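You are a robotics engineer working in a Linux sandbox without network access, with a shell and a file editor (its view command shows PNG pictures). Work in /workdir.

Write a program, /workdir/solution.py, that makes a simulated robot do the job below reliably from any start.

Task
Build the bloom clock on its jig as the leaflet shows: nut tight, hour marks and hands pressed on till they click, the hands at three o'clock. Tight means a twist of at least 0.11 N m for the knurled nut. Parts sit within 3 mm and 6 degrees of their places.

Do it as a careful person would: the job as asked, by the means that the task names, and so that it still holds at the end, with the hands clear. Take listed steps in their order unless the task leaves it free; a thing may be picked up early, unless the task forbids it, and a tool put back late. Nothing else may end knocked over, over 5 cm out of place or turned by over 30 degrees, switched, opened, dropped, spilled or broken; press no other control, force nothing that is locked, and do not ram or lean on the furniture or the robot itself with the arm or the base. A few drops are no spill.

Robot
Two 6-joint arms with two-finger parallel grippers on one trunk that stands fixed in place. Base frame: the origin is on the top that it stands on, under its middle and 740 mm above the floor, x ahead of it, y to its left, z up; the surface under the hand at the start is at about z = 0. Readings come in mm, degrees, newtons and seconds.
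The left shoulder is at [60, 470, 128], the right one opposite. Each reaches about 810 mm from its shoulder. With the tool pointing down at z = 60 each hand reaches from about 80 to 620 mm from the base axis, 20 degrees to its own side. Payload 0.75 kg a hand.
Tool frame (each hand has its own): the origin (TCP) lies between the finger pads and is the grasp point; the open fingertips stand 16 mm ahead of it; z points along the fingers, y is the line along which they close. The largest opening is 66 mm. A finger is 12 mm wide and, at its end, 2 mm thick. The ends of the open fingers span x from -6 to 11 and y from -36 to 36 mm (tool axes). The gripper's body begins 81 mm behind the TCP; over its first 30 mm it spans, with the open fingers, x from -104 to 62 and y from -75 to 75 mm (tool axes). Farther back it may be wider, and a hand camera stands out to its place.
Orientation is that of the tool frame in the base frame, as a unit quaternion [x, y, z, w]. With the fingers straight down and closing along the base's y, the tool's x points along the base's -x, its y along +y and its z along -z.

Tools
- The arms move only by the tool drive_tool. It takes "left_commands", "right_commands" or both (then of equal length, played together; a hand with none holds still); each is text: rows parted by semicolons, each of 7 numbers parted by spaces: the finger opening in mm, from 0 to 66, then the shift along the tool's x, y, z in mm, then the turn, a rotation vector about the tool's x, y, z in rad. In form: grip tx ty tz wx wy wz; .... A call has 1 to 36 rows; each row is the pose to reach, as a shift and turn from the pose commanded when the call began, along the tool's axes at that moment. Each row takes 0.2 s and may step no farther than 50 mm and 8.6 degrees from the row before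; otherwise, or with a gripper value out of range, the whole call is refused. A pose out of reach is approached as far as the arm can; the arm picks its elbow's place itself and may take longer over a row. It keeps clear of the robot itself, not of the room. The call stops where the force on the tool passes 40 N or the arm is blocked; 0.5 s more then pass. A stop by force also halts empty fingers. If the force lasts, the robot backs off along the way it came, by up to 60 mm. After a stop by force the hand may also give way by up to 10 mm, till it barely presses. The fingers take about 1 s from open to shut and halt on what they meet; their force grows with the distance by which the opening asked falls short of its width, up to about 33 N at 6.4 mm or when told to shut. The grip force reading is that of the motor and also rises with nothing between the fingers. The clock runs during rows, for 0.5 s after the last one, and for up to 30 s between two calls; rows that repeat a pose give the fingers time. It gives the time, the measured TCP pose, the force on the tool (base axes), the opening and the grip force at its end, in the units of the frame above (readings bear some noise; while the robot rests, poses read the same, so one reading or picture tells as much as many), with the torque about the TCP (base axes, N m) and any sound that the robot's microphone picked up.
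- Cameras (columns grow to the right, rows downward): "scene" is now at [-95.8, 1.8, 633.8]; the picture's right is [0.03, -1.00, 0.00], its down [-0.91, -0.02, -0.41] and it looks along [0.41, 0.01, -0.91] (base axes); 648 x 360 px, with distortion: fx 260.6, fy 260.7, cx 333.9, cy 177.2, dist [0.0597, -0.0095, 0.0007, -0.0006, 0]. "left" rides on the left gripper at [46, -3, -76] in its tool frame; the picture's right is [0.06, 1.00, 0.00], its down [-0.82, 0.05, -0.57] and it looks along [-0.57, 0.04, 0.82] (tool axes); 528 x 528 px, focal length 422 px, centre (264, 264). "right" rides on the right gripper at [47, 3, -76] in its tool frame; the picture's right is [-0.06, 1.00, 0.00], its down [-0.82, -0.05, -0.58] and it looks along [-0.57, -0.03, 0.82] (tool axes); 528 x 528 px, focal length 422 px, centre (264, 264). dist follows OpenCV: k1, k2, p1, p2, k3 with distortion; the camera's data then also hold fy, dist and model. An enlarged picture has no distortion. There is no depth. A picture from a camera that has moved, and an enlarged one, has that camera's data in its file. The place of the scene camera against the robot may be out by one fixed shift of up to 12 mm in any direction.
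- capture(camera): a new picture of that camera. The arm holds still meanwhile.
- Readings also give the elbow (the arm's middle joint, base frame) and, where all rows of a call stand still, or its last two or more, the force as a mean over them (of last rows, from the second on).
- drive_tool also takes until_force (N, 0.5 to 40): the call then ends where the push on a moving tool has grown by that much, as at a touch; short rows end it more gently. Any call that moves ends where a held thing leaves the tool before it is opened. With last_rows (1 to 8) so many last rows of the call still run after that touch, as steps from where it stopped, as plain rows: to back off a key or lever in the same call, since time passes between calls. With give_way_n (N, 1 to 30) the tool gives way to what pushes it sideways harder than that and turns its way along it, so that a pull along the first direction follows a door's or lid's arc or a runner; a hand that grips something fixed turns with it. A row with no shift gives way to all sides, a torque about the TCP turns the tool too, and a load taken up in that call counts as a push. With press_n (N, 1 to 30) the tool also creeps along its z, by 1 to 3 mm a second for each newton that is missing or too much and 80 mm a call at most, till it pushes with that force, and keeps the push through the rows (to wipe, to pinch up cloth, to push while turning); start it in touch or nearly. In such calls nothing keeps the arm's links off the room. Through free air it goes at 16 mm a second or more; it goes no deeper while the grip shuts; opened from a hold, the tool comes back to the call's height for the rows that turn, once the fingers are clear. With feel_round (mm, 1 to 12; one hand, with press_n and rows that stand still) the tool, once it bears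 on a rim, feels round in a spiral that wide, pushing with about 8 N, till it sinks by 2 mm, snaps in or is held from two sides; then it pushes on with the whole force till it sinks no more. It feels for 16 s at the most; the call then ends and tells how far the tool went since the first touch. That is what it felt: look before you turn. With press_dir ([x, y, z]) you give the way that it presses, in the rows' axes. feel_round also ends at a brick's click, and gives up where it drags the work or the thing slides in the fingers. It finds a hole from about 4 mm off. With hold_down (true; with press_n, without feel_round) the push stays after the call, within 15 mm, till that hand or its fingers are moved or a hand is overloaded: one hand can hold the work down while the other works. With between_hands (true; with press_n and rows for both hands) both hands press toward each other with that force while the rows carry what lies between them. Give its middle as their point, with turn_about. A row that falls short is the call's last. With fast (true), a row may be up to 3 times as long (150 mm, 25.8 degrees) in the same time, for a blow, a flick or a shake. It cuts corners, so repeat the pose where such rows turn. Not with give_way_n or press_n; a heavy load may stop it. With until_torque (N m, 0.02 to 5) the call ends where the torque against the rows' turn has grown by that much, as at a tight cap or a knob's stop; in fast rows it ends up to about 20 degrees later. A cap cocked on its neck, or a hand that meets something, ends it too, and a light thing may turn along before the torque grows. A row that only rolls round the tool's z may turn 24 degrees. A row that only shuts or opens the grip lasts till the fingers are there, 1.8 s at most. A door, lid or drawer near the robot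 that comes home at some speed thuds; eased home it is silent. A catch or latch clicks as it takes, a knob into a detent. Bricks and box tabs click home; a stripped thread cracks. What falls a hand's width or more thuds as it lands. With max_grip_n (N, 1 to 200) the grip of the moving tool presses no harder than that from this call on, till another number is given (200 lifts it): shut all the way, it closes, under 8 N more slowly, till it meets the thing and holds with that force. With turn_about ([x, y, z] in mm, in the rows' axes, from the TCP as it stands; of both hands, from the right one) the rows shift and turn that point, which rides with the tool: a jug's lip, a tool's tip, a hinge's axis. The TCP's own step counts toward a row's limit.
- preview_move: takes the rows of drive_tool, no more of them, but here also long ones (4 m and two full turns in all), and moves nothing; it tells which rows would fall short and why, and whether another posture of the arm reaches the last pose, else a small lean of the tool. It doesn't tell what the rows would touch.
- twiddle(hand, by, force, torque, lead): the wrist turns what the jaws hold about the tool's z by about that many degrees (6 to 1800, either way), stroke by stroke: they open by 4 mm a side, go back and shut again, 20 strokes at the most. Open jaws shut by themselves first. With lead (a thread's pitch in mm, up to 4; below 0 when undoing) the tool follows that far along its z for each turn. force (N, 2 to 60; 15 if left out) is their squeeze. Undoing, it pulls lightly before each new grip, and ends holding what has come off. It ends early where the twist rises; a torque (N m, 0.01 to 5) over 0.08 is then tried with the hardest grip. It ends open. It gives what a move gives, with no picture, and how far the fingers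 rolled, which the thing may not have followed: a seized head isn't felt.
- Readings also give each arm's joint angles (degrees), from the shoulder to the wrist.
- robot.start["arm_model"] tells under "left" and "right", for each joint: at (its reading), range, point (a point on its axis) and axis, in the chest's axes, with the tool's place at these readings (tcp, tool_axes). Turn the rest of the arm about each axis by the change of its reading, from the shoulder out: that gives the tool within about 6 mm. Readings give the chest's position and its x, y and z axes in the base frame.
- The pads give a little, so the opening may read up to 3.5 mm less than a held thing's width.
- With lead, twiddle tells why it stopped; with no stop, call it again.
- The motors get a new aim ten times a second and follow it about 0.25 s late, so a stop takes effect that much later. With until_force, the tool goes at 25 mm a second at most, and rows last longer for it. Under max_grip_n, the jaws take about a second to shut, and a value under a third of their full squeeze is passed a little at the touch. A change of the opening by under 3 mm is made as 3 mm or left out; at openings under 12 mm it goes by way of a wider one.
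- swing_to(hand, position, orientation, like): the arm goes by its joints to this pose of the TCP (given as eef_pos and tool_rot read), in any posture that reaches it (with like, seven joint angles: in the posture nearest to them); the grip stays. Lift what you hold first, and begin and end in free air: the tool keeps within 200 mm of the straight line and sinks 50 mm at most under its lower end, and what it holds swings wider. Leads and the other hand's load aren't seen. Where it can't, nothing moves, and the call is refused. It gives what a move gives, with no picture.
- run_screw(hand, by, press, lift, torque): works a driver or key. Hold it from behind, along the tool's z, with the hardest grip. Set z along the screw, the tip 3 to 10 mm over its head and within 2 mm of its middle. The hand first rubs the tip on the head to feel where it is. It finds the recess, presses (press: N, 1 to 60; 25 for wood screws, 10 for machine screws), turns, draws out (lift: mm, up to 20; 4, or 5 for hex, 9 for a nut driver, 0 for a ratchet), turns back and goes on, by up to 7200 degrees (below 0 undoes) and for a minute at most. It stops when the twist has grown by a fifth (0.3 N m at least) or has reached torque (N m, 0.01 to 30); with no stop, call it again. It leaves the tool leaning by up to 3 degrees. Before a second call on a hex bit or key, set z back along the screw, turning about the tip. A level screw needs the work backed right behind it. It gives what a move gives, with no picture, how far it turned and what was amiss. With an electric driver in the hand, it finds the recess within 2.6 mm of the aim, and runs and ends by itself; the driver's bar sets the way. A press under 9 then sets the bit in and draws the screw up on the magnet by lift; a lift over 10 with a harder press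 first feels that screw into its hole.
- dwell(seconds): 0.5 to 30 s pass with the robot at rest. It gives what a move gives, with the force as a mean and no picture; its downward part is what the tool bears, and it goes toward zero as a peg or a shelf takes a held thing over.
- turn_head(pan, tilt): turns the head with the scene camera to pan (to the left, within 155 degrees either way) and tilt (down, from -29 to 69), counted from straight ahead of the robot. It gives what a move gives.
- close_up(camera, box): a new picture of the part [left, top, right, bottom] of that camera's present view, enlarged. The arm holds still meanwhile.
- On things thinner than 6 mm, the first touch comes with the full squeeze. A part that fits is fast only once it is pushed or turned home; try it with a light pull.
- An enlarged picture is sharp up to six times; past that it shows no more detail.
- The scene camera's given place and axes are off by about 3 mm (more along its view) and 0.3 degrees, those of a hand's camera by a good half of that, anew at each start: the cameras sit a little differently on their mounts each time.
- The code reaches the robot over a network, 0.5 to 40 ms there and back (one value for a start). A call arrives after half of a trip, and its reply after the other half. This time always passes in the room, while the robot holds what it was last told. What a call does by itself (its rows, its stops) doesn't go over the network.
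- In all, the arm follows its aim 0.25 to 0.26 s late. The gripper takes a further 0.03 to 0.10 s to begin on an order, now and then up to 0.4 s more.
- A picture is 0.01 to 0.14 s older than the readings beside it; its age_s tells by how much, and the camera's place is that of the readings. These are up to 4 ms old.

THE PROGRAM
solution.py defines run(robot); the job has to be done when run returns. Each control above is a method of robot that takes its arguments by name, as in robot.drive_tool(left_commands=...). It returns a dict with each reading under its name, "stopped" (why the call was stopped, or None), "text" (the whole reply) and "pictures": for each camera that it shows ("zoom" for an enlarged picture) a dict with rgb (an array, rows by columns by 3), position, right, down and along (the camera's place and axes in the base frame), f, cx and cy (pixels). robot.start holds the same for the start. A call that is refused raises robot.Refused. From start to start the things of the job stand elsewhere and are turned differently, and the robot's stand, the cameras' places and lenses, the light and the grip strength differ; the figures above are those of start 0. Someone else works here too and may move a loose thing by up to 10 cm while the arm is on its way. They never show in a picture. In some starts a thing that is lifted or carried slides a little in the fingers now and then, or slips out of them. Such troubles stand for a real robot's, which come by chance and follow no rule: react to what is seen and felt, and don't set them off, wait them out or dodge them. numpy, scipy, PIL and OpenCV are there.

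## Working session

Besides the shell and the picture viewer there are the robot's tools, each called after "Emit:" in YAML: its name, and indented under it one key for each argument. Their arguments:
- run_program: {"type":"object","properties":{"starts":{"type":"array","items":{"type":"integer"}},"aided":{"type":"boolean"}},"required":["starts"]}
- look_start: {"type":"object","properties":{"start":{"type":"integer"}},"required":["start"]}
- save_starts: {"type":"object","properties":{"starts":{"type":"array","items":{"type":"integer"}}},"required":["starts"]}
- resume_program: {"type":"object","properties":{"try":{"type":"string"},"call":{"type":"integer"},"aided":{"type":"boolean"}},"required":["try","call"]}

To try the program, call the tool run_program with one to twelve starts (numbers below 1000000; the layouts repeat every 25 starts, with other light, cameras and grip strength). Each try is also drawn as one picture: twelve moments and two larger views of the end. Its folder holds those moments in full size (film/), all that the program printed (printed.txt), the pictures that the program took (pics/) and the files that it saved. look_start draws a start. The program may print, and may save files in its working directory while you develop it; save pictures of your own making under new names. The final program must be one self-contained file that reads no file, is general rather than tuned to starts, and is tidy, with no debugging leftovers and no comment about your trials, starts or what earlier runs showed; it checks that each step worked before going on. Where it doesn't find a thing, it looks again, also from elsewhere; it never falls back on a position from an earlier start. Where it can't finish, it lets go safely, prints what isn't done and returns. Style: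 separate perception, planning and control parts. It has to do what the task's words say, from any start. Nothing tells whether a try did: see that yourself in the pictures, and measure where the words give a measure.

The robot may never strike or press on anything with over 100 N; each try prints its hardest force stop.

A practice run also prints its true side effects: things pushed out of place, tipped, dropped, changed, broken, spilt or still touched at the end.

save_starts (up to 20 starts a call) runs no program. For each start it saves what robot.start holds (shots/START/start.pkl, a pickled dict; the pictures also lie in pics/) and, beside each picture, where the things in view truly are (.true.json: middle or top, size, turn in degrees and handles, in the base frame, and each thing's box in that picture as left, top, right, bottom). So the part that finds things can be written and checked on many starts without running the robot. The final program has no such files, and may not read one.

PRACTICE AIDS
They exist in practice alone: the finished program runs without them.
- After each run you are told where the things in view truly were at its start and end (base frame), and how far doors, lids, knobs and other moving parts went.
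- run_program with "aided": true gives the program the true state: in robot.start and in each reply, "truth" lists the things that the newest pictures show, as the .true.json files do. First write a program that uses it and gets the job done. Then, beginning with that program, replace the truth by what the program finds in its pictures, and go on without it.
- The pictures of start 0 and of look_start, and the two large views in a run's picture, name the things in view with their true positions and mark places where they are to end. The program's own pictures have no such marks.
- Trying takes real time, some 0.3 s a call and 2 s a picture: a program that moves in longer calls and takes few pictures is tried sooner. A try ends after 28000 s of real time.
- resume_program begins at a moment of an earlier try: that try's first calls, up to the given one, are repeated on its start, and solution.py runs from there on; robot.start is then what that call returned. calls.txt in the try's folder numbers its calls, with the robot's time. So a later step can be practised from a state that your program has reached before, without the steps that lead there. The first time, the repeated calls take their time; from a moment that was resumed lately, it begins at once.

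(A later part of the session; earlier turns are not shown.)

```bash
cd /workdir && cat src/g_close.py src/j_calibration.py src/k_bench.py
```

```text
# ======================================================================================
# Perception: measuring things closely, with a hand's camera
# ======================================================================================

def turned_body(piece):
    return np.concatenate([circle(radius, height, 40) for radius, height in piece])


def case_body():
    return np.concatenate([box_corners(np.subtract(inset, (CASE_HALF, CASE_HALF, 0)), np.subtract((CASE_HALF, CASE_HALF, CASE_TOP), inset))
                           for inset in ((0, 2, 2), (2, 0, 2), (2, 2, 0), (0.6, 0.6, 2), (0.6, 2, 0.6), (2, 0.6, 0.6))])


def blade_body(kind):
    length, width = BLADE_LENGTH[kind], BLADE_HALF_WIDTH[kind]
    corners = [(0, 2.6), (0.72 * length, width), (length, 0)]
    return np.array([(x, side * y, z) for x, y in corners for side in (-1, 1) for z in (0, 0.9)])


def bodies_of(kind):
    """The corners of each convex body of a part."""
    extra = [case_body()] if kind == "movement" else [blade_body(kind)] if kind in BLADE_LENGTH else []
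    return [turned_body(piece) for piece in PIECES[kind]] + extra


def faces_camera(view, frame, height):
    """Whether a camera looks onto the plane at this height in a frame from above, and not at a graze."""
    return unit(apply(inverse(frame), view.eye) - height * UP)[2] > 0.25


def mark_outline(kind, view, frame):
    pin, head = (turned_body(piece) for piece in PIECES[kind])
    (end, foot), (radius, top) = PIECES[kind][0][0], PIECES[kind][1][-1]
    parts = [(goldness(view), silhouette_edges(view, frame, body, 1.0, [other])) for body, other in ((pin, head), (head, pin))]
    if faces_camera(view, frame, top):
        parts.append((view.rgb, circle_edges(radius, top, 24)))
    elif apply(inverse(frame), view.eye)[2] < foot:
        parts.append((view.rgb, np.r_[circle_edges(end, foot, 10), silhouette_edges(view, frame, pin, 1.5)]))
    return parts


def washer_outline(kind, view, frame):
    return [(redness(view), silhouette_edges(view, frame, turned_body(PIECES[kind][0]), 1.2))]


def nut_outline(kind, view, frame):
    radius, top = PIECES[kind][0][-1]
    return [(view.rgb, np.r_[circle_edges(BORE[kind], top, 32), circle_edges(radius, top, 32)])]


def hand_outline(kind, view, frame):
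    hub, blade, top = turned_body(PIECES[kind][0]), blade_body(kind), PIECES[kind][0][-1][1]
    return [(tealness(view), silhouette_edges(view, frame, hub, 0.8, [blade])),
            (tealness(view), silhouette_edges(view, frame, blade, 2.5, [hub])),
            (view.rgb, circle_edges(BORE[kind], top, 20))]


def shaft_outline(view, frame, lowest=0):
    """The movement's pin, its white sleeve and its threaded bush, from one of them upward."""
    bodies = [turned_body(piece) for piece in PIECES["movement"]]
    images = goldness(view), view.channel(-0.6, 0, 1.3), goldness(view)
    return [(images[index], silhouette_edges(view, frame, bodies[index], 0.8, bodies[index + 1:])) for index in range(lowest, 3)]


def movement_outline(kind, view, frame):
    shaft = [turned_body(piece) for piece in PIECES[kind]]
    return [(darkness(view), silhouette_edges(view, frame, case_body(), 2.5, shaft))] + shaft_outline(view, frame)


OUTLINES = {"small mark": mark_outline, "large mark": mark_outline, "washer": washer_outline, "nut": nut_outline,
            "hour hand": hand_outline, "minute hand": hand_outline, "movement": movement_outline}


def outline_of(kind):
    return partial(OUTLINES[kind], kind)


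def jig_outline(view, frame):
    base = turned_body([(JIG_RADIUS, 0), (JIG_RADIUS, JIG_TOP - 0.5)])
    tops = [circle_edges(POST_RADIUS - 0.4, POST_TOP, 12) + [place, np.zeros(3)] for place in circle(POST_CIRCLE, 0, 6)]
    bracket = [(NEST_OUTER, NEST_GAP), (NEST_OUTER, NEST_OUTER), (NEST_GAP, NEST_OUTER),
               (NEST_GAP, NEST_INNER), (NEST_INNER, NEST_INNER), (NEST_INNER, NEST_GAP)]
    tops += [polygon_edges(np.c_[bracket, np.full(6, NEST_TOP)] @ rot_z(turn), 3) for turn in range(0, 360, 90)]
    return [(woodness(view), silhouette_edges(view, frame, base, 6)), (view.rgb, np.concatenate(tops))]


def finger_outline(opening, view, frame):
    corners = np.array([[-4.2, 0.6, 8], [-1.6, -0.13, 16], [9.0, -0.13, 16], [10.2, 7.3, 6]]) + [0, opening / 2, 0]
    return [(darkness(view), polygon_edges(chain, 0.8, closed=False)) for chain in (corners[::-1], corners * [1, -1, 1])]


def resting(kind, middle, floor, turn):
    """A part that rests on a top with this turn, with its middle over a place."""
    frame = pose(middle, turn) @ pose(-GRIPS[kind].middle * UP)
    lowest = min(apply(frame, turned_body(piece))[:, 2].min() for piece in PIECES[kind])
    return Part(kind, shifted(frame, (floor - lowest) * UP))


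def locate_shaft(view, movement):
    """The movement's frame, shifted level to where its shaft is seen."""
    frame = pose(view.on_plane(view.project(search_outline(view, shaft_outline, movement, 4)[0][:3, 3]), movement[2, 3]), movement[:3, :3])
    frame, share = fit_outline([view], shaft_outline, frame, (1, 1, 0, 0, 0, 0))
    trace("shaft", view, Part("movement", frame), part=Part("movement", movement), share=share)
    if share < 0.5:
        raise Trouble("the movement's shaft is not to be seen")
    return frame


def ways_to_lie(part):
    """How a part that was found roughly may truly lie."""
    kind, frame = part
    if kind in MARKS:
        middle = middle_of(part)
        floor = min(apply(frame, turned_body(piece))[:, 2].min() for piece in PIECES[kind])
        turns = [np.eye(3), rot_y(180)] + [rot_z(way) @ rot_y(tilt) for tilt in (44, 90) for way in range(0, 360, 15)]
        return [resting(size, middle, floor, turn) for size in MARKS for turn in turns]
    turns = np.arange(-9, 9.1, 1.5) if kind == "movement" or kind in BLADE_LENGTH else [0]
    return [Part(size, frame @ pose(rotation=rot_z(turn))) for size in (BLADE_LENGTH if kind in BLADE_LENGTH else [kind]) for turn in turns]


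def measure_part(view, guesses, reach, tilt=0.0, held=False):
    """The best of some guesses, fitted to a picture; None if none of them fits.

    The part is sought within reach across the line of sight, and its axis within the tilt.
    Unless it is held, it keeps the height that was guessed.
    """
    found = [(*search_outline(view, outline_of(guess.kind), guess.frame, reach), guess) for guess in guesses]
    found.sort(key=lambda item: -item[1])
    fits = []
    for frame, share, (kind, guess) in found[:4]:
        if share > max(0.3, 0.8 * found[0][1]):
            if not held:
                frame = pose(view.on_plane(view.project(frame[:3, 3]), guess[2, 3]), frame[:3, :3])
            lean = max(tilt, 5.0 if abs(frame[2, 2]) < 0.9 and len(guesses) > 1 else 0.0)
            spin = 0.0 if kind in ROUND else 3.0
            fits.append((*fit_outline([view], outline_of(kind), frame, (2, 2, 2 * held, lean, lean, spin)), kind))
    frame, share, kind = max(fits, key=lambda item: item[1], default=(None, 0.0, None))
    measure_part.log = [(round(f[1], 2), f[2][:2], round(angle_between(f[0][:3, 2], UP))) for f in fits], round(found[0][1], 2)
    return Part(kind, frame) if share > 0.6 else None


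# ======================================================================================
# Calibration: where the arms and the cameras truly are
# ======================================================================================

Sighting = namedtuple("Sighting", "camera stated seen place")


class Calibration:
    """The errors of the joints' readings, the arms' bases and the cameras, fitted to sightings of the face and of the fingertips."""

    # How large the errors may be: of each arm's joints, of its base, of its camera, and of the scene camera.
    SPREADS = np.array([[2.5] * 6] * 2 + [[3.5, 3.5, 1.5, 0.35, 0.35, 0.05]] * 2 + [[1.2, 1.2, 2, 0.25, 0.25, 0.25]] * 2
                       + [[8, 8, 8, 0.3, 0.3, 0.3]])

    def __init__(self, mount_turns):
        self.stated_mounts = {side: pose(CAMERA_PLACE[side], mount_turns[side]) for side in SHOULDER}
        self.errors = np.zeros_like(self.SPREADS)
        self.offsets, self.bases, self.mounts = self.meaning(self.errors)
        self.fingertips = {}
        self.faces = []
        self.heights = []
        self.sightings = []

    def meaning(self, errors):
        """Each arm's true joint angles less its read ones, its base, and each camera's pose in its tool's or stated frame."""
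        bases = {side: pose(SHOULDER[side]) @ nudge(error) for side, error in zip(SHOULDER, errors[2:])}
        mounts = {side: self.stated_mounts[side] @ nudge(error) for side, error in zip(SHOULDER, errors[4:])}
        return dict(zip(SHOULDER, errors)), bases, {**mounts, "scene": nudge(errors[6])}

    def add_face(self, face, height):
        """Starts a new place at which the face lies still, with its painted side at a known height."""
        self.faces.append(face)
        self.heights.append(height)

    def add_sighting(self, camera, stated, seen):
        """The face's pose as a camera sees it; `stated` is the scene camera's stated pose, or an arm's read joints."""
        self.sightings.append(Sighting(camera, stated, seen, len(self.faces) - 1))

    def add_fingertips(self, side, seen):
        """The point between the fingertips as that hand's camera sees it."""
        self.fingertips[side] = seen

    def solve(self):
        """Fits everything anew; gives each sighting's miss in units of its expected scatter."""
        def unpack(values):
            errors, changes = np.split(values.reshape(-1, 6), [len(self.errors)])
            return errors, [face @ nudge(change) for face, change in zip(self.faces, changes)]

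        def misses(values):
            errors, faces = unpack(values)
            offsets, bases, mounts = self.meaning(errors)
            result = []
            for camera, stated, seen, place in self.sightings:
                carrier = stated if camera == "scene" else tool_pose(bases[camera], stated + offsets[camera])
                expected = inverse(carrier @ mounts[camera]) @ faces[place]
                turn = np.degrees(cv2.Rodrigues(expected[:3, :3] @ seen[:3, :3].T)[0].ravel())
                miss = np.r_[(expected[:3, 3] - seen[:3, 3]) / (0.1 + 0.0006 * seen[2, 3]), turn / 0.08]
                result.append(miss / (1 + (miss @ miss / 40) ** 2) ** 0.125)
            result += [(apply(mounts[side], seen) - FINGERTIPS) / 0.2 for side, seen in self.fingertips.items()]
            result += [np.r_[face[:2, 2] / 0.002, (face[2, 3] - height) / 0.15] for face, height in zip(faces, self.heights)]
            return np.concatenate(result + [(errors / self.SPREADS).ravel()])

        start = np.r_[self.errors.ravel(), np.zeros(6 * len(self.faces))]
        fit = least_squares(misses, start, method="lm", max_nfev=5 * (len(start) + 1))
        self.errors, self.faces = unpack(fit.x)
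        self.offsets, self.bases, self.mounts = self.meaning(self.errors)
        return np.sqrt((fit.fun[:6 * len(self.sightings)].reshape(-1, 6) ** 2).mean(1))


# ======================================================================================
# Planning: what stands where, and how near an arm comes to it
# ======================================================================================

class Solid:
    """A convex obstacle: all that lies behind some planes and, given a radius, within that of its frame's z."""

    def __init__(self, frame, planes, radius=None, margin=0.0):
        self.back, self.planes, self.radius, self.margin = inverse(frame), np.array(planes, float), radius, margin

    @classmethod
    def box(cls, frame, low, high, margin=0.0):
        return cls(frame, np.c_[np.r_[-np.eye(3), np.eye(3)], np.r_[np.negative(low), high]], None, margin)

    @classmethod
    def drum(cls, frame, radius, bottom, top, margin=0.0):
        return cls(frame, [[0, 0, -1, -bottom], [0, 0, 1, top]], radius, margin)

    def distance(self, points):
        local = apply(self.back, points)
        beyond = local @ self.planes[:, :3].T - self.planes[:, 3]
        if self.radius is not None:
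            beyond = np.c_[beyond, np.hypot(local[:, 0], local[:, 1]) - self.radius]
        return np.sqrt((np.maximum(beyond, 0) ** 2).sum(1)) + np.minimum(beyond.max(1), 0) - self.margin


def part_solids(part, margin=0.0):
    solids = [Solid.drum(part.frame, max(radius for radius, _ in piece), piece[0][1], piece[-1][1], margin) for piece in PIECES[part.kind]]
    if part.kind == "movement":
        solids.append(Solid.box(part.frame, (-CASE_HALF, -CASE_HALF, 0), (CASE_HALF, CASE_HALF, CASE_TOP), margin))
    if part.kind in BLADE_LENGTH:
        solids.append(Solid.box(part.frame, (0, -5, 0), (BLADE_LENGTH[part.kind], 5, 1.5), margin))
    return solids


def box_skin(low, high, step):
    """Points on the surface of a box."""
    lines = [np.linspace(a, b, int((b - a) / step) + 2) for a, b in zip(low, high)]
    points = np.array(list(product(*lines)))
    return points[np.any((points == low) | (points == high), axis=1)]


@lru_cache(maxsize=None)
def hand_balls(opening):
    """Balls (x, y, z, radius) that stand for a hand; the radii also allow for errors in its turn."""
    balls = [np.c_[skin, np.full(len(skin), 5.0)] for skin in (box_skin(*box, 15) for box in HAND_BOXES)]
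    for height in (0, 3, 6, 10, 15, 21, 28, 36, 44, 52, 61, 70, 80, 92):
        least, most, inner, outer = (np.interp(height, FINGER[:, 0], column) for column in FINGER.T[1:])
        section = np.unique(box_skin((least, inner, 0), (most, outer, 0), 5 + height / 8), axis=0)
        for side in (-1, 1):
            balls.append(np.c_[section[:, 0], side * (section[:, 1] + opening / 2),
                               np.tile([FINGERTIP_Z - height, 0.05 * height], (len(section), 1))])
    return np.concatenate(balls)


def part_balls(part):
    """Balls that stand for a part that is carried."""
    points = [circle(radius, height, 8) for piece in PIECES[part.kind] for radius, height in piece]
    if part.kind == "movement":
        points.append(box_skin((-CASE_HALF, -CASE_HALF, 0), (CASE_HALF, CASE_HALF, CASE_TOP), 9))
    if part.kind in BLADE_LENGTH:
        points.append(box_skin((0, -4, 0), (BLADE_LENGTH[part.kind], 4, 1), 6))
    points = apply(part.frame, np.concatenate(points))
    return np.c_[points, np.zeros(len(points))]


class Bench:
    """What is known of the table and the things on it."""

    def __init__(self):
        self.leaflet = self.jig = self.board = self.face = self.face_rest = None
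        self.loose = []
        self.examined = []
        self.fitted = []

    def replace(self, old, new):
        """Puts a closer measure of a loose part, or nothing, in the place of an older one."""
        self.loose = [part for part in self.loose if part is not old] + [new] * (new is not None)
        self.examined += [new] * (new is not None)

    def on_board(self, point, inset=0.0):
        return self.board is not None and np.all(np.abs(apply(inverse(self.board), point)[:2]) < np.subtract(BOARD_HALF, inset))

    def on_face(self, point, inset=0.0):
        return self.face is not None and flat_distance(point, self.face[:3, 3]) < FACE_RADIUS - inset

    def on_jig(self, point, inset=0.0):
        return self.jig is not None and flat_distance(point, self.jig[:3, 3]) < JIG_RADIUS - inset

    def foot_under(self, view, pixel, rise):
        """The foot of a thing of which a pixel shows a point this high, on the first top that can bear it."""
        tops = [(BOARD_TOP, self.on_board), (JIG_TOP, self.on_jig)]
        if self.face is not None:
            tops.insert(0, (self.face[2, 3], self.on_face))
        for height, bears in tops:
            if bears(view.on_plane(pixel, height + rise), 3):
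                return view.on_plane(pixel, height + rise) - rise * UP
        return view.on_plane(pixel, rise) - rise * UP

    def may_lie_at(self, point):
        """Whether a loose part may lie here: in the open, and where none has been fitted."""
        return (min(solid.distance(point[None] + 20 * UP)[0] for solid in self.room()) > -10 and point[1] < BENCH_HIGH[1] - 60
                and all(flat_distance(point, part.frame[:3, 3]) > 12 for part in self.fitted))

    def room(self):
        """The bounds of the work space, the robot's own feet and the leaflet."""
        solids = [Solid(pose(), [[0, 1, 0, BENCH_LOW[1]]], margin=15), Solid.drum(pose(), 45, 0, 700, 10),
                  Solid(pose(), [[0, -1, 0, -285], [0, 0, 1, 25]], margin=5), Solid(pose([480, 400, 0]), [[*rot_y(25) @ [-1, 0, 0], 0], [0, -1, 0, 0]], margin=5)]
        solids += [Solid.drum(pose(shoulder * [1, 1, 0]), radius, 0, top, 5) for shoulder in SHOULDER.values()
                   for radius, top in ((103, 20), (80, 165))]
        if self.leaflet is not None:
            solids.append(Solid(self.leaflet, [[*rot_y(LEAFLET_LEAN) @ [-1, 0, 0], 0], [0, 0, 1, LEAFLET_HEIGHT],
                                               [0, 1, 0, LEAFLET_HALF_WIDTH + 8], [0, -1, 0, LEAFLET_HALF_WIDTH + 8]], margin=5))
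        return solids

    def solids(self, without=(), face=True):
        """All obstacles but some parts."""
        solids = self.room() + [Solid(pose(), [[0, 0, 1, 0]])]
        if self.jig is not None:
            solids += [Solid.drum(self.jig, JIG_RADIUS, 0, JIG_TOP),
                       Solid.box(self.jig, (-NEST_OUTER, -NEST_OUTER, 0), (NEST_OUTER, NEST_OUTER, NEST_TOP))]
            solids += [Solid.drum(self.jig @ pose(place), POST_RADIUS, 0, POST_TOP) for place in circle(POST_CIRCLE, 0, 6)]
        if self.board is not None:
            solids += [Solid.box(self.board, (-BOARD_HALF[0], -BOARD_HALF[1], 0), (*BOARD_HALF, BOARD_TOP)),
                       Solid.drum(self.board @ pose(BOARD_POST), 6, 0, WASHER_REST)]
        if self.face_rest is not None:
            solids.append(Solid.drum(self.face_rest, FACE_REST_RADIUS, 0, FACE_REST_TOP))
        if self.face is not None and face:
            solids.append(Solid.drum(self.face, FACE_RADIUS, -FACE_THICKNESS, 0))
        for parts, margin in ((self.loose, 1.5), (self.fitted, 0.0)):
            solids += [solid for part in parts if not any(part is other for other in without) for solid in part_solids(part, margin)]
        return solids


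def clearance(solids, base, joints, opening, held=None, enough=30.0):
    """How near an arm comes to obstacles, counted up to what is enough; `held` is a part in its tool frame."""
    elbow, wrist, tool = arm_chain(base, joints)
    balls = hand_balls(round(opening))
    if held is not None:
        balls = np.concatenate([balls, part_balls(held)])
    points = np.concatenate([apply(tool, balls[:, :3]), np.linspace(elbow, wrist, 8)])
    radii = np.r_[balls[:, 3], np.full(8, LINK_RADIUS)]
    # Only what comes near a few large balls round the hand has to be looked at closely.
    coarse = np.concatenate([apply(tool, [[0, 0, 0], [-15, 0, -110]]), np.linspace(elbow, wrist, 4)])
    sizes = np.array([100, 130, 90, 90, 90, 90])
    return min([enough] + [(solid.distance(points) - radii).min() for solid in solids
                           if (solid.distance(coarse) - sizes).min() < enough])
```

```bash
cd /workdir && cat src/l_plan.py src/l_transfer.py src/l_zface.py
```

```text
# ======================================================================================
# Planning: postures, ways and looks
# ======================================================================================

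# About where a hand's camera is in the tool frame, and the way from there to the fingertips.
EYE = np.mean(list(CAMERA_PLACE.values()), 0)
SIGHT = unit(np.array([-43.0, 0.0, 89.0]))


def posture(base, tool):
    """Joint angles for a tool pose, if they lie within the ranges that are used."""
    joints = joints_for(base, tool)
    return joints if joints is not None and np.all((joints > JOINT_LOW) & (joints < JOINT_HIGH)) else None


def strain(joints):
    """How awkward a posture is."""
    return max(0, 75 - joints[2]) / 8 + (joints[3] / 60) ** 2 + max(0, 45 - joints[4]) / 12 + (joints[5] / 110) ** 2


def park_posture(base):
    """Where an arm waits, out of the scene camera's way."""
    return posture(base, pose(base[:3, 3] * [1, 0.8, 0] + [240, 0, 300], TOOL_DOWN))


def raised(base, joints, height):
    """A posture lifted till the TCP is at least this high, and drawn in as far as that needs."""
    tool = tool_pose(base, joints)
    inward = -rot_z(joints[0])[:, 0]
    for pull in range(0, 200, 20):
        result = posture(base, shifted(tool, max(0, height - tool[2, 3]) * UP + pull * inward))
        if result is not None:
            return result
    return joints


def leg_size(base, start, end):
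    """How far the TCP goes and how far the tool turns between two postures, at the quickest rate on the way."""
    tools = [tool_pose(base, joints) for joints in np.linspace(start, end, 5)]
    steps = [inverse(before) @ after for before, after in zip(tools, tools[1:])]
    return (4 * max(np.linalg.norm(step[:3, 3]) for step in steps),
            4 * max(np.linalg.norm(turn_vector(step[:3, :3])) for step in steps))


def gentle_shares(strides):
    """The share of a way that is done after each row, if it is so many full strides long and begins and ends gently."""
    count = int(strides) + 3
    paces = np.minimum(np.minimum(np.arange(count) + 1, count - np.arange(count)), 3)
    return np.cumsum(paces) / paces.sum()


def plan_slide(base, start, goal, stride):
    """Postures, one for each row, that take the tool straight from one pose to another."""
    step = inverse(start) @ goal
    strides = max(np.linalg.norm(step[:3, 3]) / stride, np.linalg.norm(turn_vector(step[:3, :3])) / 5)
    postures = [joints_for(base, blend(start, goal, share)) for share in gentle_shares(strides)]
    if any(joints is None for joints in postures):
        raise Trouble("a pose is out of reach")
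    return postures


def fewest_joints(rates, miss, enough):
    """A change of one or two of the finer joints that makes up for a miss, given how each joint moves the point."""
    best = (np.inf, None)
    for chosen in ([], [0], [4], [3], [0, 4], [3, 4], [0, 3]):
        change = np.zeros(6)
        if chosen:
            change[chosen] = np.linalg.lstsq(rates[chosen].T, miss, rcond=None)[0]
        left = np.linalg.norm(miss - change @ rates)
        effort = np.abs(change) @ np.linalg.norm(rates, axis=1) / max(np.linalg.norm(miss), 1e-3)
        best = min(best, (100 * max(0, left - enough) + len(chosen) + effort + 0.4 * (3 in chosen), change), key=lambda pair: pair[0])
    return best[1]


def plan_way(solids, base, start, goal, opening, held=None, keep=25.0):
    """Postures between which an arm can go straight, as low as it keeps clear. The ends may lie nearer to things."""
    ends = [(tool_pose(base, joints)[:3, 3], clearance(solids, base, joints, opening, held, keep)) for joints in (start, goal)]

    def free(before, after):
        length, turn = leg_size(base, before, after)
        for joints in np.linspace(before, after, int(length / 15 + turn / 8) + 2):
            place = tool_pose(base, joints)[:3, 3]
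            need = min(keep, *(gap - 1 + 0.15 * np.linalg.norm(place - end) for end, gap in ends))
            if clearance(solids, base, joints, opening, held, keep) < need:
                return False
        return True

    for middle, height in product(([], [park_posture(base)]), (0, 60, 100, 130, 170, 230, 300)):
        way = [start, raised(base, start, height), *middle, raised(base, goal, height), goal]
        way = way[:1] + [after for before, after in zip(way, way[1:]) if np.abs(after - before).max() > 1e-3]
        if all(free(before, after) for before, after in zip(way, way[1:])):
            return way[1:]
    raise Trouble("there is no free way")


def looking(target, distance, turn):
    """The tool pose with this turn whose camera has a point in line with the fingertips."""
    return pose(target - turn @ (EYE + distance * SIGHT), turn)


def in_sight(solids, eye, point, radius):
    """Whether a ball round a point can be seen, but for what is right next to it."""
    span = np.linalg.norm(eye - point)
    steps = np.arange(2 * radius + 6, span, 4.0)
    line = point + steps[:, None] * (eye - point) / span
    return all(np.all(solid.distance(line) > radius * (1 - steps / span)) for solid in solids)


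def merged(bench, found, eye):
    """The loose parts, from those found in a new picture and those known before."""
    def family(part):
        return part.kind.split()[-1]

    solids, parts = bench.solids(bench.loose), list(found)
    for old in bench.loose:
        near = [new for new in parts if family(new) == family(old) and flat_distance(middle_of(new), middle_of(old)) < 8]
        hidden = not in_sight(solids, eye, middle_of(old) + 3 * UP, 0) or not in_sight(solids, eye + [0, 0, -40], middle_of(old), 0)
        if near and any(old is part for part in bench.examined) or hidden:
            parts = [new for new in parts if not any(new is other for other in near)] + [old]
    return parts


def plan_look(solids, base, target, distance, opening, avoid=()):
    """An easy posture from which the hand's camera sees a point, from other sides than those to be avoided."""
    options = []
    for yaw, pitch in product(range(-165, 181, 15), (0, -15, 15, -30, 30)):
        tool = looking(target, distance, tool_turn(yaw, pitch))
        joints = posture(base, tool)
        if joints is not None and all(angle_between(tool[:3, :3] @ SIGHT, sight) > 20 for sight in avoid):
            options.append((strain(joints) + abs(pitch) / 20, joints, apply(tool, EYE)))
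    for _, joints, eye in sorted(options, key=lambda option: option[0]):
        if in_sight(solids, eye, target, 8) and clearance(solids, base, joints, opening) > 15:
            return joints
    raise Trouble("there is no place to look from")


def plan_face_looks(solids, base, face, count, keep):
    """Postures from which a hand's camera sees the face, as unlike each other as may be; an easy one comes first."""
    options, outward = [], heading(face[:3, 3] - base[:3, 3])
    for distance, bearing, slant, roll in product((230, 330, 450, 600), (-50, -20, 0, 20, 50), (10, 30, 45, 57), (-100, -45, 0, 45, 100)):
        turn = tool_turn(outward + bearing + roll)
        turn = swing_onto(turn @ SIGHT, rot_z(outward + bearing) @ rot_y(-slant) @ -UP) @ turn
        joints = posture(base, looking(face[:3, 3], distance, turn))
        if joints is not None and joints[1] > -25 and clearance(solids, base, joints, WIDE_OPEN, None, keep + 1) > keep:
            options.append((strain(joints) + abs(distance - 330) / 50 + slant / 30, joints))
    chosen = [joints for _, joints in sorted(options, key=lambda option: option[0])[:1]]
    while 0 < len(chosen) < min(count, len(options)):
        chosen.append(max((joints for _, joints in options),
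                          key=lambda joints: min(np.linalg.norm((joints - other) * [2, 2, 2, 1, 1.5, 0.6]) for other in chosen)))
    return chosen[:1] + sorted(chosen[1:], key=lambda joints: joints[5])


# ======================================================================================
# Planning: grasps and transfers
# ======================================================================================

# How a part is to be taken: the tool's pose in the part's frame, and the fingers' opening on the way in.
Grasp = namedtuple("Grasp", "tool opening")
HOVER = 28.0
RELEASE = 8.0


def tilt_of(frame):
    return angle_between(frame[:3, 2], UP)


def levelled(part):
    """A round part's frame, turned about its axis so that its y is level; other parts stay as they are."""
    if part.kind not in ROUND:
        return part
    return Part(part.kind, pose(part.frame[:3, 3], rot_z(heading(part.frame[:3, 2])) @ rot_y(tilt_of(part.frame))))


def spins_of(frame):
    """The turns about a levelled frame's axis at which the fingers close level."""
    return range(0, 360, 15) if abs(frame[2, 2]) > 0.97 else (0, 180)


def equivalents(kind, frame):
    """The frames in which a part would sit the same."""
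    spins = spins_of(frame) if kind in ROUND else range(0, 360, 90 if kind == "movement" else 360)
    return [frame @ pose(rotation=rot_z(spin)) for spin in spins]


def tool_on(kind, spin, pitch):
    """The tool's pose in a part's frame, with the fingertips as far down its sides as they may be."""
    grip, turn = GRIPS[kind], tool_turn(spin, pitch)
    if abs(pitch) > 62:
        return pose(grip.middle * UP - turn @ (FINGERTIPS - 2 * UP), turn)
    aside = -2.6 if kind == "nut" and pitch == 0 else np.clip(-pitch / 22, -2, 2)
    height = grip.lowest + (5 - abs(aside)) * abs(np.sin(np.radians(pitch)))
    return pose(height * UP - turn @ (FINGERTIPS + [aside, 0, 0]), turn)


def backed(tool, distance):
    return tool @ pose([0, 0, -distance])


def hover_over(tool, rise):
    """A pose this much higher, and shifted so that the hand's camera sees past what it holds."""
    sight = tool[:3, :3] @ SIGHT
    away = unit(tool[:3, 0] * [-1, -1, 0])
    return shifted(tool, rise * UP + 18 * away * (1 if sight @ away > -0.1 else -1))


def pose_cost(base, tool):
    """How awkward a tool pose is; infinite if it can't be had."""
    lean = angle_between(tool[:3, 2], -UP)
    joints = posture(base, tool) if lean < 61 else None
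    return np.inf if joints is None else strain(joints) + (lean / 25) ** 2


def room_cost(solids, base, tools, opening):
    """How cramped the first of some poses is; infinite if the hand can't be at each of them."""
    postures = [posture(base, tool) for tool in (shifted(tools[0], 5 * UP), *tools)]
    if any(joints is None for joints in postures) or any(clearance(solids, base, joints, opening + 2, None, 1) < 0.5 for joints in postures[1:]):
        return np.inf
    return 4 - clearance(solids, base, postures[0], opening + 12, None, 4)


def cheapest(options, extra):
    """Of (cost, option) pairs, the option whose cost is least once extra(option) is added, with that cost."""
    best = (np.inf, None)
    for cost, option in sorted(options, key=lambda pair: pair[0]):
        if cost >= best[0]:
            break
        best = min(best, (cost + extra(option), option), key=lambda pair: pair[0])
    return best


def plan_seating(solids, base, held, seats, slack=0.0):
    """Of the seats, listed with a cost each, the best one for a part that is held so, and its whole cost."""
    back = inverse(held.frame)

    def room(seat):
        tool = shifted(seat @ back, slack * UP)
        tools = [tool, backed(tool, HOVER / 2), backed(tool, HOVER), hover_over(tool, 20 + GATES[held.kind][0][0])]
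        return room_cost(solids, base, tools, GRIPS[held.kind].width + RELEASE)

    return cheapest([(cost + pose_cost(base, frame @ back), frame) for cost, seat in seats for frame in equivalents(held.kind, seat)], room)


def plan_grasp(solids, base, part, seats):
    """The best way to take a part so that it can be brought to one of the seats, and its cost."""
    kind, frame = part
    steep = kind in MARKS and (tilt_of(frame) > 15 or any(tilt_of(seat) > 15 for _, seat in seats))
    pitches = range(-145, 146, 5) if steep else (0, -10, 10, -18, 18, -25, 25, -32, 32)
    seatings = {}

    def rest_of_cost(option):
        spin, pitch, opening = option
        tool = tool_on(kind, spin, pitch)
        key = (pitch, 0 if kind in ROUND else spin)
        if key not in seatings:
            seatings[key] = plan_seating(solids, base, Part(kind, inverse(tool_on(kind, key[1], pitch))), seats)[0]
        if seatings[key] == np.inf:
            return np.inf
        tools = [backed(frame @ tool, distance) for distance in (0, 10, HOVER)] + [shifted(frame @ tool, HOVER * UP)]
        return seatings[key] + room_cost(solids, base, tools, opening)

    poses = [(pose_cost(base, frame @ tool_on(kind, spin, pitch)), spin, pitch) for spin in spins_of(frame) for pitch in pitches]
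    cost, option = cheapest([(cost + extra, (spin, pitch, GRIPS[kind].width + gap))
                             for cost, spin, pitch in poses for gap, extra in ((12, 0), (6, 2))], rest_of_cost)
    return cost, option and Grasp(tool_on(kind, *option[:2]), option[2])


# ======================================================================================
# Planning: the face between two hands
# ======================================================================================

RIM_OPENING = 50.0
RIM_LEAN = 26.0
RIM_GAP = 9.0


def rim_point(bite):
    """The point of the tool frame between the fingers' far edges, this high over their ends."""
    return np.array([np.interp(bite, FINGER[:, 0], FINGER[:, 1]), 0, FINGERTIP_Z - bite])


def tool_at_rim(bearing, bite, gap=0.0):
    """In the face's frame, the pose of a hand whose two fingers lean under the rim at a bearing, or stand off it by a gap."""
    half = RIM_OPENING / 2 + np.interp(bite, FINGER[:, 0], FINGER[:, 3])
    turn = tool_turn(bearing + 180, -RIM_LEAN)
    touch = rot_z(bearing) @ [np.sqrt(FACE_RADIUS ** 2 - half ** 2) + gap, 0, -FACE_THICKNESS]
    return pose(touch - turn @ rim_point(bite), turn)


def plan_rim_hold(solids, bases, face, seat, bite):
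    """For each hand, the bearing in the face's frame at which it best takes the face to bring it to its seat."""
    def spread(bearing):
        return {"left": bearing, "right": bearing + 180}

    def cost(bearing):
        total = 0.0
        for (side, own), frame in product(spread(bearing).items(), (face, seat)):
            tools = [frame @ tool_at_rim(own, bite, gap) for gap in (0, RIM_GAP)] + [shifted(frame @ tool_at_rim(own, bite), 50 * UP)]
            postures = [posture(bases[side], tool) for tool in tools]
            if any(joints is None for joints in postures):
                return np.inf
            room = min(clearance(solids, bases[side], joints, RIM_OPENING, None, 10) for joints in postures)
            total += np.inf if room < 1.5 else max(map(strain, postures)) + (10 - room) / 2
        return total

    least, bearing = min((cost(bearing), bearing) for bearing in range(20, 161, 5))
    if least == np.inf:
        raise Trouble("there is no room for both hands at the face's rim")
    return spread(bearing)
```

```bash
cd /workdir && cat src/m_arm.py src/n_cameras.py src/p_rig.py
```

```text
# ======================================================================================
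# Control: one arm
# ======================================================================================

class Arm:
    """Drives one arm in true coordinates, allowing for its joints' offsets, sag, friction and softness."""

    STIFFNESS = np.array([2.9, 4.6, 6.0, 0.95, 2.15, 0.25])  # N m for each degree that a joint trails its aim
    SAG = np.array([0, 1.67, 0.81, 4.25, 1.17, 0])  # degrees for each metre of lever
    FRICTION = np.array([0.13, 0.41, 0.39, 0.15, 0.21, 0.14])  # degrees that a moving joint trails by
    LOAD_FRICTION = np.array([0, 0.84, 0, 0, 0, 0])  # and so many more for each metre of lever

    def __init__(self, robot, side):
        self.robot, self.side = robot, side
        self.stated_base = self.base = pose(SHOULDER[side])
        self.offsets = np.zeros(6)
        self.clicks = 0
        self.take(robot.start)
        self.aim = self.read.copy()
        self.grip = WIDE_OPEN
        self.sticking = np.zeros((2, 6))  # degrees by which each joint has turned out to stick beyond that, either way

    def take(self, reply):
        self.reply = reply
        self.stated = pose(reply[self.side + "_eef_pos"], Rotation.from_quat(reply[self.side + "_tool_rot"]).as_matrix())
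        self.read = joints_for(self.stated_base, self.stated)
        self.opening = reply[self.side + "_opening"]
        self.clicks += any(sound in reply["text"] for sound in ("snap", "click"))

    @property
    def joints(self):
        return self.read + self.offsets

    @property
    def tool(self):
        return tool_pose(self.base, self.joints)

    def aim_for(self, joints, sense=0):
        """The aim that holds true joint angles, or that just brings each joint there in a sense (-1, 0 or 1)."""
        lever = levers(self.base, joints)
        return joints - self.offsets - self.SAG * lever + sense * (self.FRICTION + self.LOAD_FRICTION * np.abs(lever))

    def bias_for(self, joints, point, force):
        """What has to be added to the aim, in a posture, for a point of the tool frame to push with a force."""
        return joint_torques(self.base, joints, apply(tool_pose(self.base, joints), point), force) / self.STIFFNESS

    def rates(self, point):
        """How a point that rides with the hand moves for a degree of each joint, one row for each."""
        points, axes = joint_axes(self.base, self.joints)
        return np.radians(np.cross(axes, point - points))

    def rows(self, aims):
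        back, rows = inverse(tool_pose(self.stated_base, self.aim)), []
        for aim in aims:
            step = back @ tool_pose(self.stated_base, aim)
            rows.append(" ".join(f"{value:.6f}" for value in (self.grip, *step[:3, 3], *np.radians(turn_vector(step[:3, :3])))))
        return "; ".join(rows)

    def drive(self, aims, **options):
        drive_together({self: aims}, **options)

    def rest(self):
        """Makes the place where the arm is its aim, whatever it was told before."""
        self.aim = self.aim_for(self.joints)
        goal = tool_pose(self.stated_base, self.aim)
        self.take(self.robot.swing_to(hand=self.side, position=goal[:3, 3].tolist(),
                                      orientation=Rotation.from_matrix(goal[:3, :3]).as_quat().tolist(),
                                      like=np.insert(self.aim * JOINT_SENSE[self.side], 2, 0).tolist()))

    def aims_through(self, postures, start=None):
        """Aims that bring the arm through postures, one for each row, and leave it at ease in the last."""
        steps = np.diff([self.joints if start is None else start, *postures], axis=0)
        aims = [self.aim_for(joints, np.clip(step / 0.01, -1, 1)) for joints, step in zip(postures, steps)]
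        return aims + aims[-1:] + [self.aim_for(postures[-1])]

    def follow(self, way, stride=42.0):
        """Goes by its joints through some postures, starting and stopping gently at each."""
        postures = []
        for start, end in zip([self.joints, *way], way):
            length, turn = leg_size(self.base, start, end)
            postures += [start + share * (end - start) for share in gentle_shares(max(length / stride, turn / 7.0))]
        self.drive(self.aims_through(postures))

    def slide(self, goal, stride=8.0):
        """Takes the tool straight to a pose."""
        self.drive(self.aims_through(plan_slide(self.base, self.tool, goal, stride)))

    def jog(self, change, point):
        """Turns some joints by a little and keeps the others still; learns from where a point of the tool frame gets to."""
        before, sense = apply(self.tool, point), np.sign(change)
        goal, turned = self.joints + change, np.flatnonzero(change)
        entries = (sense[turned] > 0).astype(int), turned
        urge = np.zeros(6)
        urge[turned] = sense[turned] * self.sticking[entries]
        self.drive([self.aim_for(goal, sense) + urge] * 2 + [self.aim_for(goal) + urge / 2])
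        rates = self.rates(before)[turned]
        lacking = change[turned] - np.linalg.lstsq(rates.T, apply(self.tool, point) - before, rcond=None)[0]
        self.sticking[entries] = np.clip(self.sticking[entries] + 0.6 * sense[turned] * lacking, -0.1, 0.35)

    def settle(self, point, target, within, way=None, slack=None):
        """Brings a point of the tool frame onto a line through a target, and, given a slack, that near along it.

        Unless another way is given, the line is that along which the shoulder alone moves the point.
        """
        for attempt in range(16):
            here = apply(self.tool, point)
            rates = self.rates(here)
            line = unit(rates[1] if way is None else way)
            miss = target - here
            along = miss @ line
            aside = miss - along * line
            ease = 1 + max(0, attempt - 5) / 10
            short = slack is not None and abs(along) > slack * ease
            if np.linalg.norm(aside) < within * ease and not short:
                return True
            change = np.array([0, short * along / (rates[1] @ line), 0, 0, 0, 0])
            rates -= np.outer(rates @ line, line)
            self.jog(change + fewest_joints(rates, aside - change @ rates, 0.7 * within), point)
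        return False

    def sink(self, depth):
        """Lowers the hand by the shoulder alone; it bears on what it meets with about 1 N for each mm left."""
        start, shoulder = self.joints, np.eye(6)[1]
        turn = -depth / self.rates(self.tool[:3, 3])[1, 2]
        shares = gentle_shares(abs(depth) / 3)
        self.drive([self.aim_for(start + share * turn * shoulder, np.sign(turn) * shoulder) for share in (*shares, 1)])

    def bearing_down(self, depth):
        """The aim at which the hand follows by so many mm if what it bears on gives way."""
        shoulder = np.eye(6)[1]
        return self.aim_for(self.joints - depth / self.rates(self.tool[:3, 3])[1, 2] * shoulder, shoulder)

    def relax(self):
        self.drive([self.aim_for(self.joints)])

    def push(self, point, force, depth):
        """Pushes down with a point of the tool frame, ever harder up to a force, and eases off."""
        base, bias = self.bearing_down(depth), self.bias_for(self.joints, point, -force * UP)
        self.drive([base + share * bias for share in (0.2, 0.4, 0.6, 0.8, 1, 1, 1, 0.5, 0)])
        trace("push", None, None, force=force, F=self.reply[self.side + "_wrist_force"], p=apply(self.tool, point))

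    def roll_to(self, angle, **options):
        """Rolls the hand about its own axis, to an angle of the last joint."""
        count = int(abs(angle - self.aim[5]) / (12 if options else 22)) + 1
        self.drive([np.r_[self.aim[:5], value] for value in np.linspace(self.aim[5], angle, count + 1)[1:]], **options)

    def twist(self, torque):
        """Rolls on by small steps till the hand twists this hard; gives the hardest twist that it felt."""
        felt = 0.0
        for _ in range(40):
            self.drive([self.aim + max(torque - felt, 0.12) / self.STIFFNESS[5] * np.eye(6)[5]] * 3)
            felt = max(felt, -np.dot(self.reply[self.side + "_ft_torque"], self.tool[:3, 2]))
            trace("twist", None, None, q=self.joints[5], tq=self.reply[self.side + "_ft_torque"])
            if felt >= torque:
                break
        return felt

    def set_grip(self, opening, squeeze=200):
        self.grip = opening
        self.drive([self.aim] * 2, max_grip_n=squeeze)


def short_steps(aims):
    """The same aims for each arm, with more between them wherever a row would be too long."""
    lines = {arm: np.array([arm.aim, *rows]) for arm, rows in aims.items()}
    sizes = []
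    for arm, line in lines.items():
        tools = [tool_pose(arm.stated_base, aim) for aim in line]
        steps = [inverse(before) @ after for before, after in zip(tools, tools[1:])]
        turns = np.where(np.abs(np.diff(line[:, :5], axis=0)).max(1) < 1e-9, 23.0, 8.2)
        sizes.append([max(np.linalg.norm(step[:3, 3]) / 48, np.linalg.norm(turn_vector(step[:3, :3])) / most) for step, most in zip(steps, turns)])
    counts = np.max(sizes, 0).astype(int) + 1
    return {arm: [aim for before, after, count in zip(line, line[1:], counts) for aim in np.linspace(before, after, count + 1)[1:]]
            for arm, line in lines.items()}


def drive_together(aims, **options):
    """Sends joint aims, one for each row, to one arm or to both."""
    aims = short_steps(aims)
    robot, count = next((arm.robot, len(rows)) for arm, rows in aims.items())
    for first in range(0, count, 36):
        parts = {arm: rows[first:first + 36] for arm, rows in aims.items()}
        reply = robot.drive_tool(**{arm.side + "_commands": arm.rows(rows) for arm, rows in parts.items()}, **options)
        for arm, rows in parts.items():
            arm.take(reply)
            arm.aim = np.array(rows[-1])
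        if reply["stopped"]:
            for arm in aims:
                arm.rest()
            raise Stopped(f"an arm was stopped: {reply['stopped']}")


# ======================================================================================
# Control: the cameras
# ======================================================================================

class Cameras:
    """Takes pictures, takes the colour cast out of them and gives them their true camera poses."""

    def __init__(self, robot, arms, calibration):
        self.robot, self.arms, self.calibration = robot, arms, calibration
        self.last = dict(robot.start["pictures"])
        self.casts = {name: table_colour(picture["rgb"]) for name, picture in self.last.items()}

    def view_of(self, name, picture):
        if name == "scene":
            view = View(picture, stated_frame(picture) @ self.calibration.mounts[name])
        else:
            arm = self.arms[name]
            view = View(picture, arm.tool @ self.calibration.mounts[name])
            view.covers = [apply(arm.tool, corners) for corners in finger_covers(arm.opening)]
        view.rgb *= self.casts[name].mean() / self.casts[name]
        return view

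    def whole(self, name):
        self.last[name] = self.robot.capture(camera=name)["pictures"][name]
        return self.present(name)

    def present(self, name):
        """How a camera stands now, with its last whole picture."""
        return self.view_of(name, self.last[name])

    def enlarged(self, name, corner, size):
        box = [int(round(value)) for value in (*corner, *(corner + size))]
        return self.view_of(name, self.robot.close_up(camera=name, box=box)["pictures"]["zoom"])

    def close(self, name, point, radius):
        """An enlarged picture of a ball round a point."""
        present = self.present(name)
        size = present.size * np.clip(2 * radius * present.scale(point) / present.size[1], 1 / 6, 1)
        return self.enlarged(name, np.clip(present.project(point) - size / 2, 0, present.size - size), size)

    def survey(self):
        """The whole bench from the scene camera, pieced together from enlarged pictures."""
        whole = self.whole("scene")
        places = box_skin((*BENCH_LOW, 0), (*BENCH_HIGH, 0), 20)
        pixels = np.clip(whole.project(places), 1, whole.size - 1)
        size = whole.size * max(0.52 * whole.focal[0] / whole.size[0], 1 / 6)
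        tiles = []
        for cell in np.unique((pixels - pixels.min(0)) // (size - 8), axis=0):
            tile = self.enlarged("scene", np.clip(pixels.min(0) + cell * (size - 8) - 4, 0, whole.size - size), size)
            grid = np.stack(np.meshgrid(*(np.arange(4.0, length - 4, 4) for length in tile.size)), -1)
            same = whole.sample(whole.rgb, whole.project(tile.eye + 500 * tile.ray(grid)))
            tile.rgb *= np.median(same / np.maximum(tile.sample(tile.rgb, grid), 1))
            tiles.append(tile)
        return overhead(tiles, BENCH_LOW, BENCH_HIGH, 1.5)


# ======================================================================================
# Control: arms and cameras together
# ======================================================================================

class Rig:
    """The robot with what it knows of itself and of the bench."""

    def __init__(self, robot):
        self.robot = robot
        self.arms = {side: Arm(robot, side) for side in SHOULDER}
        self.calibration = Calibration({side: arm.stated[:3, :3].T @ stated_frame(robot.start["pictures"][side])[:3, :3]
                                        for side, arm in self.arms.items()})
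        self.cameras = Cameras(robot, self.arms, self.calibration)
        self.bench = Bench()

    def travel(self, arm, goal, held=None, keep=25.0):
        """Takes an arm to a posture, round all that is known to stand on the bench."""
        if goal is None:
            raise Trouble("a pose is out of reach")
        way = plan_way(self.bench.solids(), arm.base, arm.joints, goal, max(arm.opening, arm.grip), held, keep)
        if way:
            arm.follow(way)

    def park(self, arm):
        if np.abs(arm.joints - park_posture(arm.base)).max() > 8:
            self.travel(arm, park_posture(arm.base))

    def set_up(self):
        """Finds out where the fixed things stand and how the arms and cameras truly sit."""
        for arm in self.arms.values():
            arm.rest()
            self.park(arm)
            self.sight_fingertips(arm)
        self.robot.turn_head(pan=-17, tilt=56)
        view, face = self.locate_face()
        self.calibration.add_face(face, FACE_REST_TOP + FACE_THICKNESS)
        self.add_sighting("scene", view.stated, inverse(view.frame) @ face)
        self.bench.face_rest = pose(face[:3, 3] * [1, 1, 0])
        self.survey_fixtures()
        for arm in self.arms.values():
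            self.calibrate(arm, 8)
        self.survey_fixtures()

    def survey_fixtures(self):
        view, bench = self.cameras.survey(), self.bench
        bench.leaflet, bench.jig = find_leaflet(view), find_jig(view)
        if bench.leaflet is None or bench.jig is None:
            raise Trouble("the jig or the leaflet is not to be seen")
        bench.board = find_board(view, bench.jig)
        bench.loose = find_parts(view, bench)

    def survey(self):
        """Looks over the bench anew; parts that were seen closely, or that are hidden now, are kept in mind."""
        for arm in self.arms.values():
            self.park(arm)
        view = self.cameras.survey()
        self.bench.loose = merged(self.bench, find_parts(view, self.bench), view.eye)

    def add_sighting(self, camera, stated, seen):
        self.calibration.add_sighting(camera, stated, seen)
        self.calibration.solve()
        for side, arm in self.arms.items():
            arm.base, arm.offsets = self.calibration.bases[side], self.calibration.offsets[side]
        self.bench.face = self.calibration.faces[-1]

    def locate_face(self):
        """The face's pose as the scene camera sees it."""
        middle = spot_face(self.cameras.whole("scene"), [280, 0, FACE_REST_TOP + FACE_THICKNESS], 300)
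        if middle is not None:
            view, guess = self.cameras.close("scene", middle, 115), pose(middle)
            face = fit_face(view, search_face(view, guess, 20, face_variants(view, guess, np.arange(-45, 45, 1.5), scales=(0.97, 1, 1.03))))
            face = face if face is None else face_upright(view, face)
            if face is not None:
                return view, face
        raise Trouble("the face is not to be seen")

    def sight_fingertips(self, arm):
        views = [self.cameras.close(arm.side, apply(arm.tool, FINGERTIPS + [0, side * arm.opening / 2, 0]), 16) for side in (-1, 1)]
        for view in views:
            view.covers = []
        tool, share = fit_outline(views, partial(finger_outline, arm.opening), arm.tool, (3, 3, 3, 0, 0, 0), (4, 2.5, 1.2, 0.6, 0.3))
        if share > 0.7:
            self.calibration.add_fingertips(arm.side, apply(inverse(views[0].frame) @ tool, FINGERTIPS))

    def calibrate(self, arm, count):
        """Shows the face to a hand's camera from several postures, keeping well clear while little is known."""
        known = sum(sighting.camera == arm.side for sighting in self.calibration.sightings)
        for joints in plan_face_looks(self.bench.solids(), arm.base, self.bench.face, count, 65 if known < 3 else 35):
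            with suppress(Trouble):
                self.travel(arm, joints, keep=50 if known < 3 else 30)
                known += self.sight_face(arm, known < 2)
        self.park(arm)
        if known < 4:
            raise Trouble(f"the {arm.side} hand's camera does not make out the face")

    def sight_face(self, arm, rough):
        guess = self.bench.face
        view = self.cameras.close(arm.side, guess[:3, 3], 150 if rough else 110)
        middle = spot_face(view, guess[:3, 3], 100)
        if middle is None:
            return False
        turn = swing_onto(guess[:3, 3] - view.eye, middle - view.eye)
        guess = pose(view.eye + turn @ (guess[:3, 3] - view.eye), turn @ guess[:3, :3])
        variants = face_variants(view, guess, np.arange(-9, 9.1, 1.5), (-6, -3, 0, 3, 6), np.arange(0.88, 1.13, 0.03))
        face = fit_face(view, search_face(view, guess, 15, variants))
        if face is not None:
            self.add_sighting(arm.side, arm.read, inverse(view.frame) @ face)
        return face is not None
```

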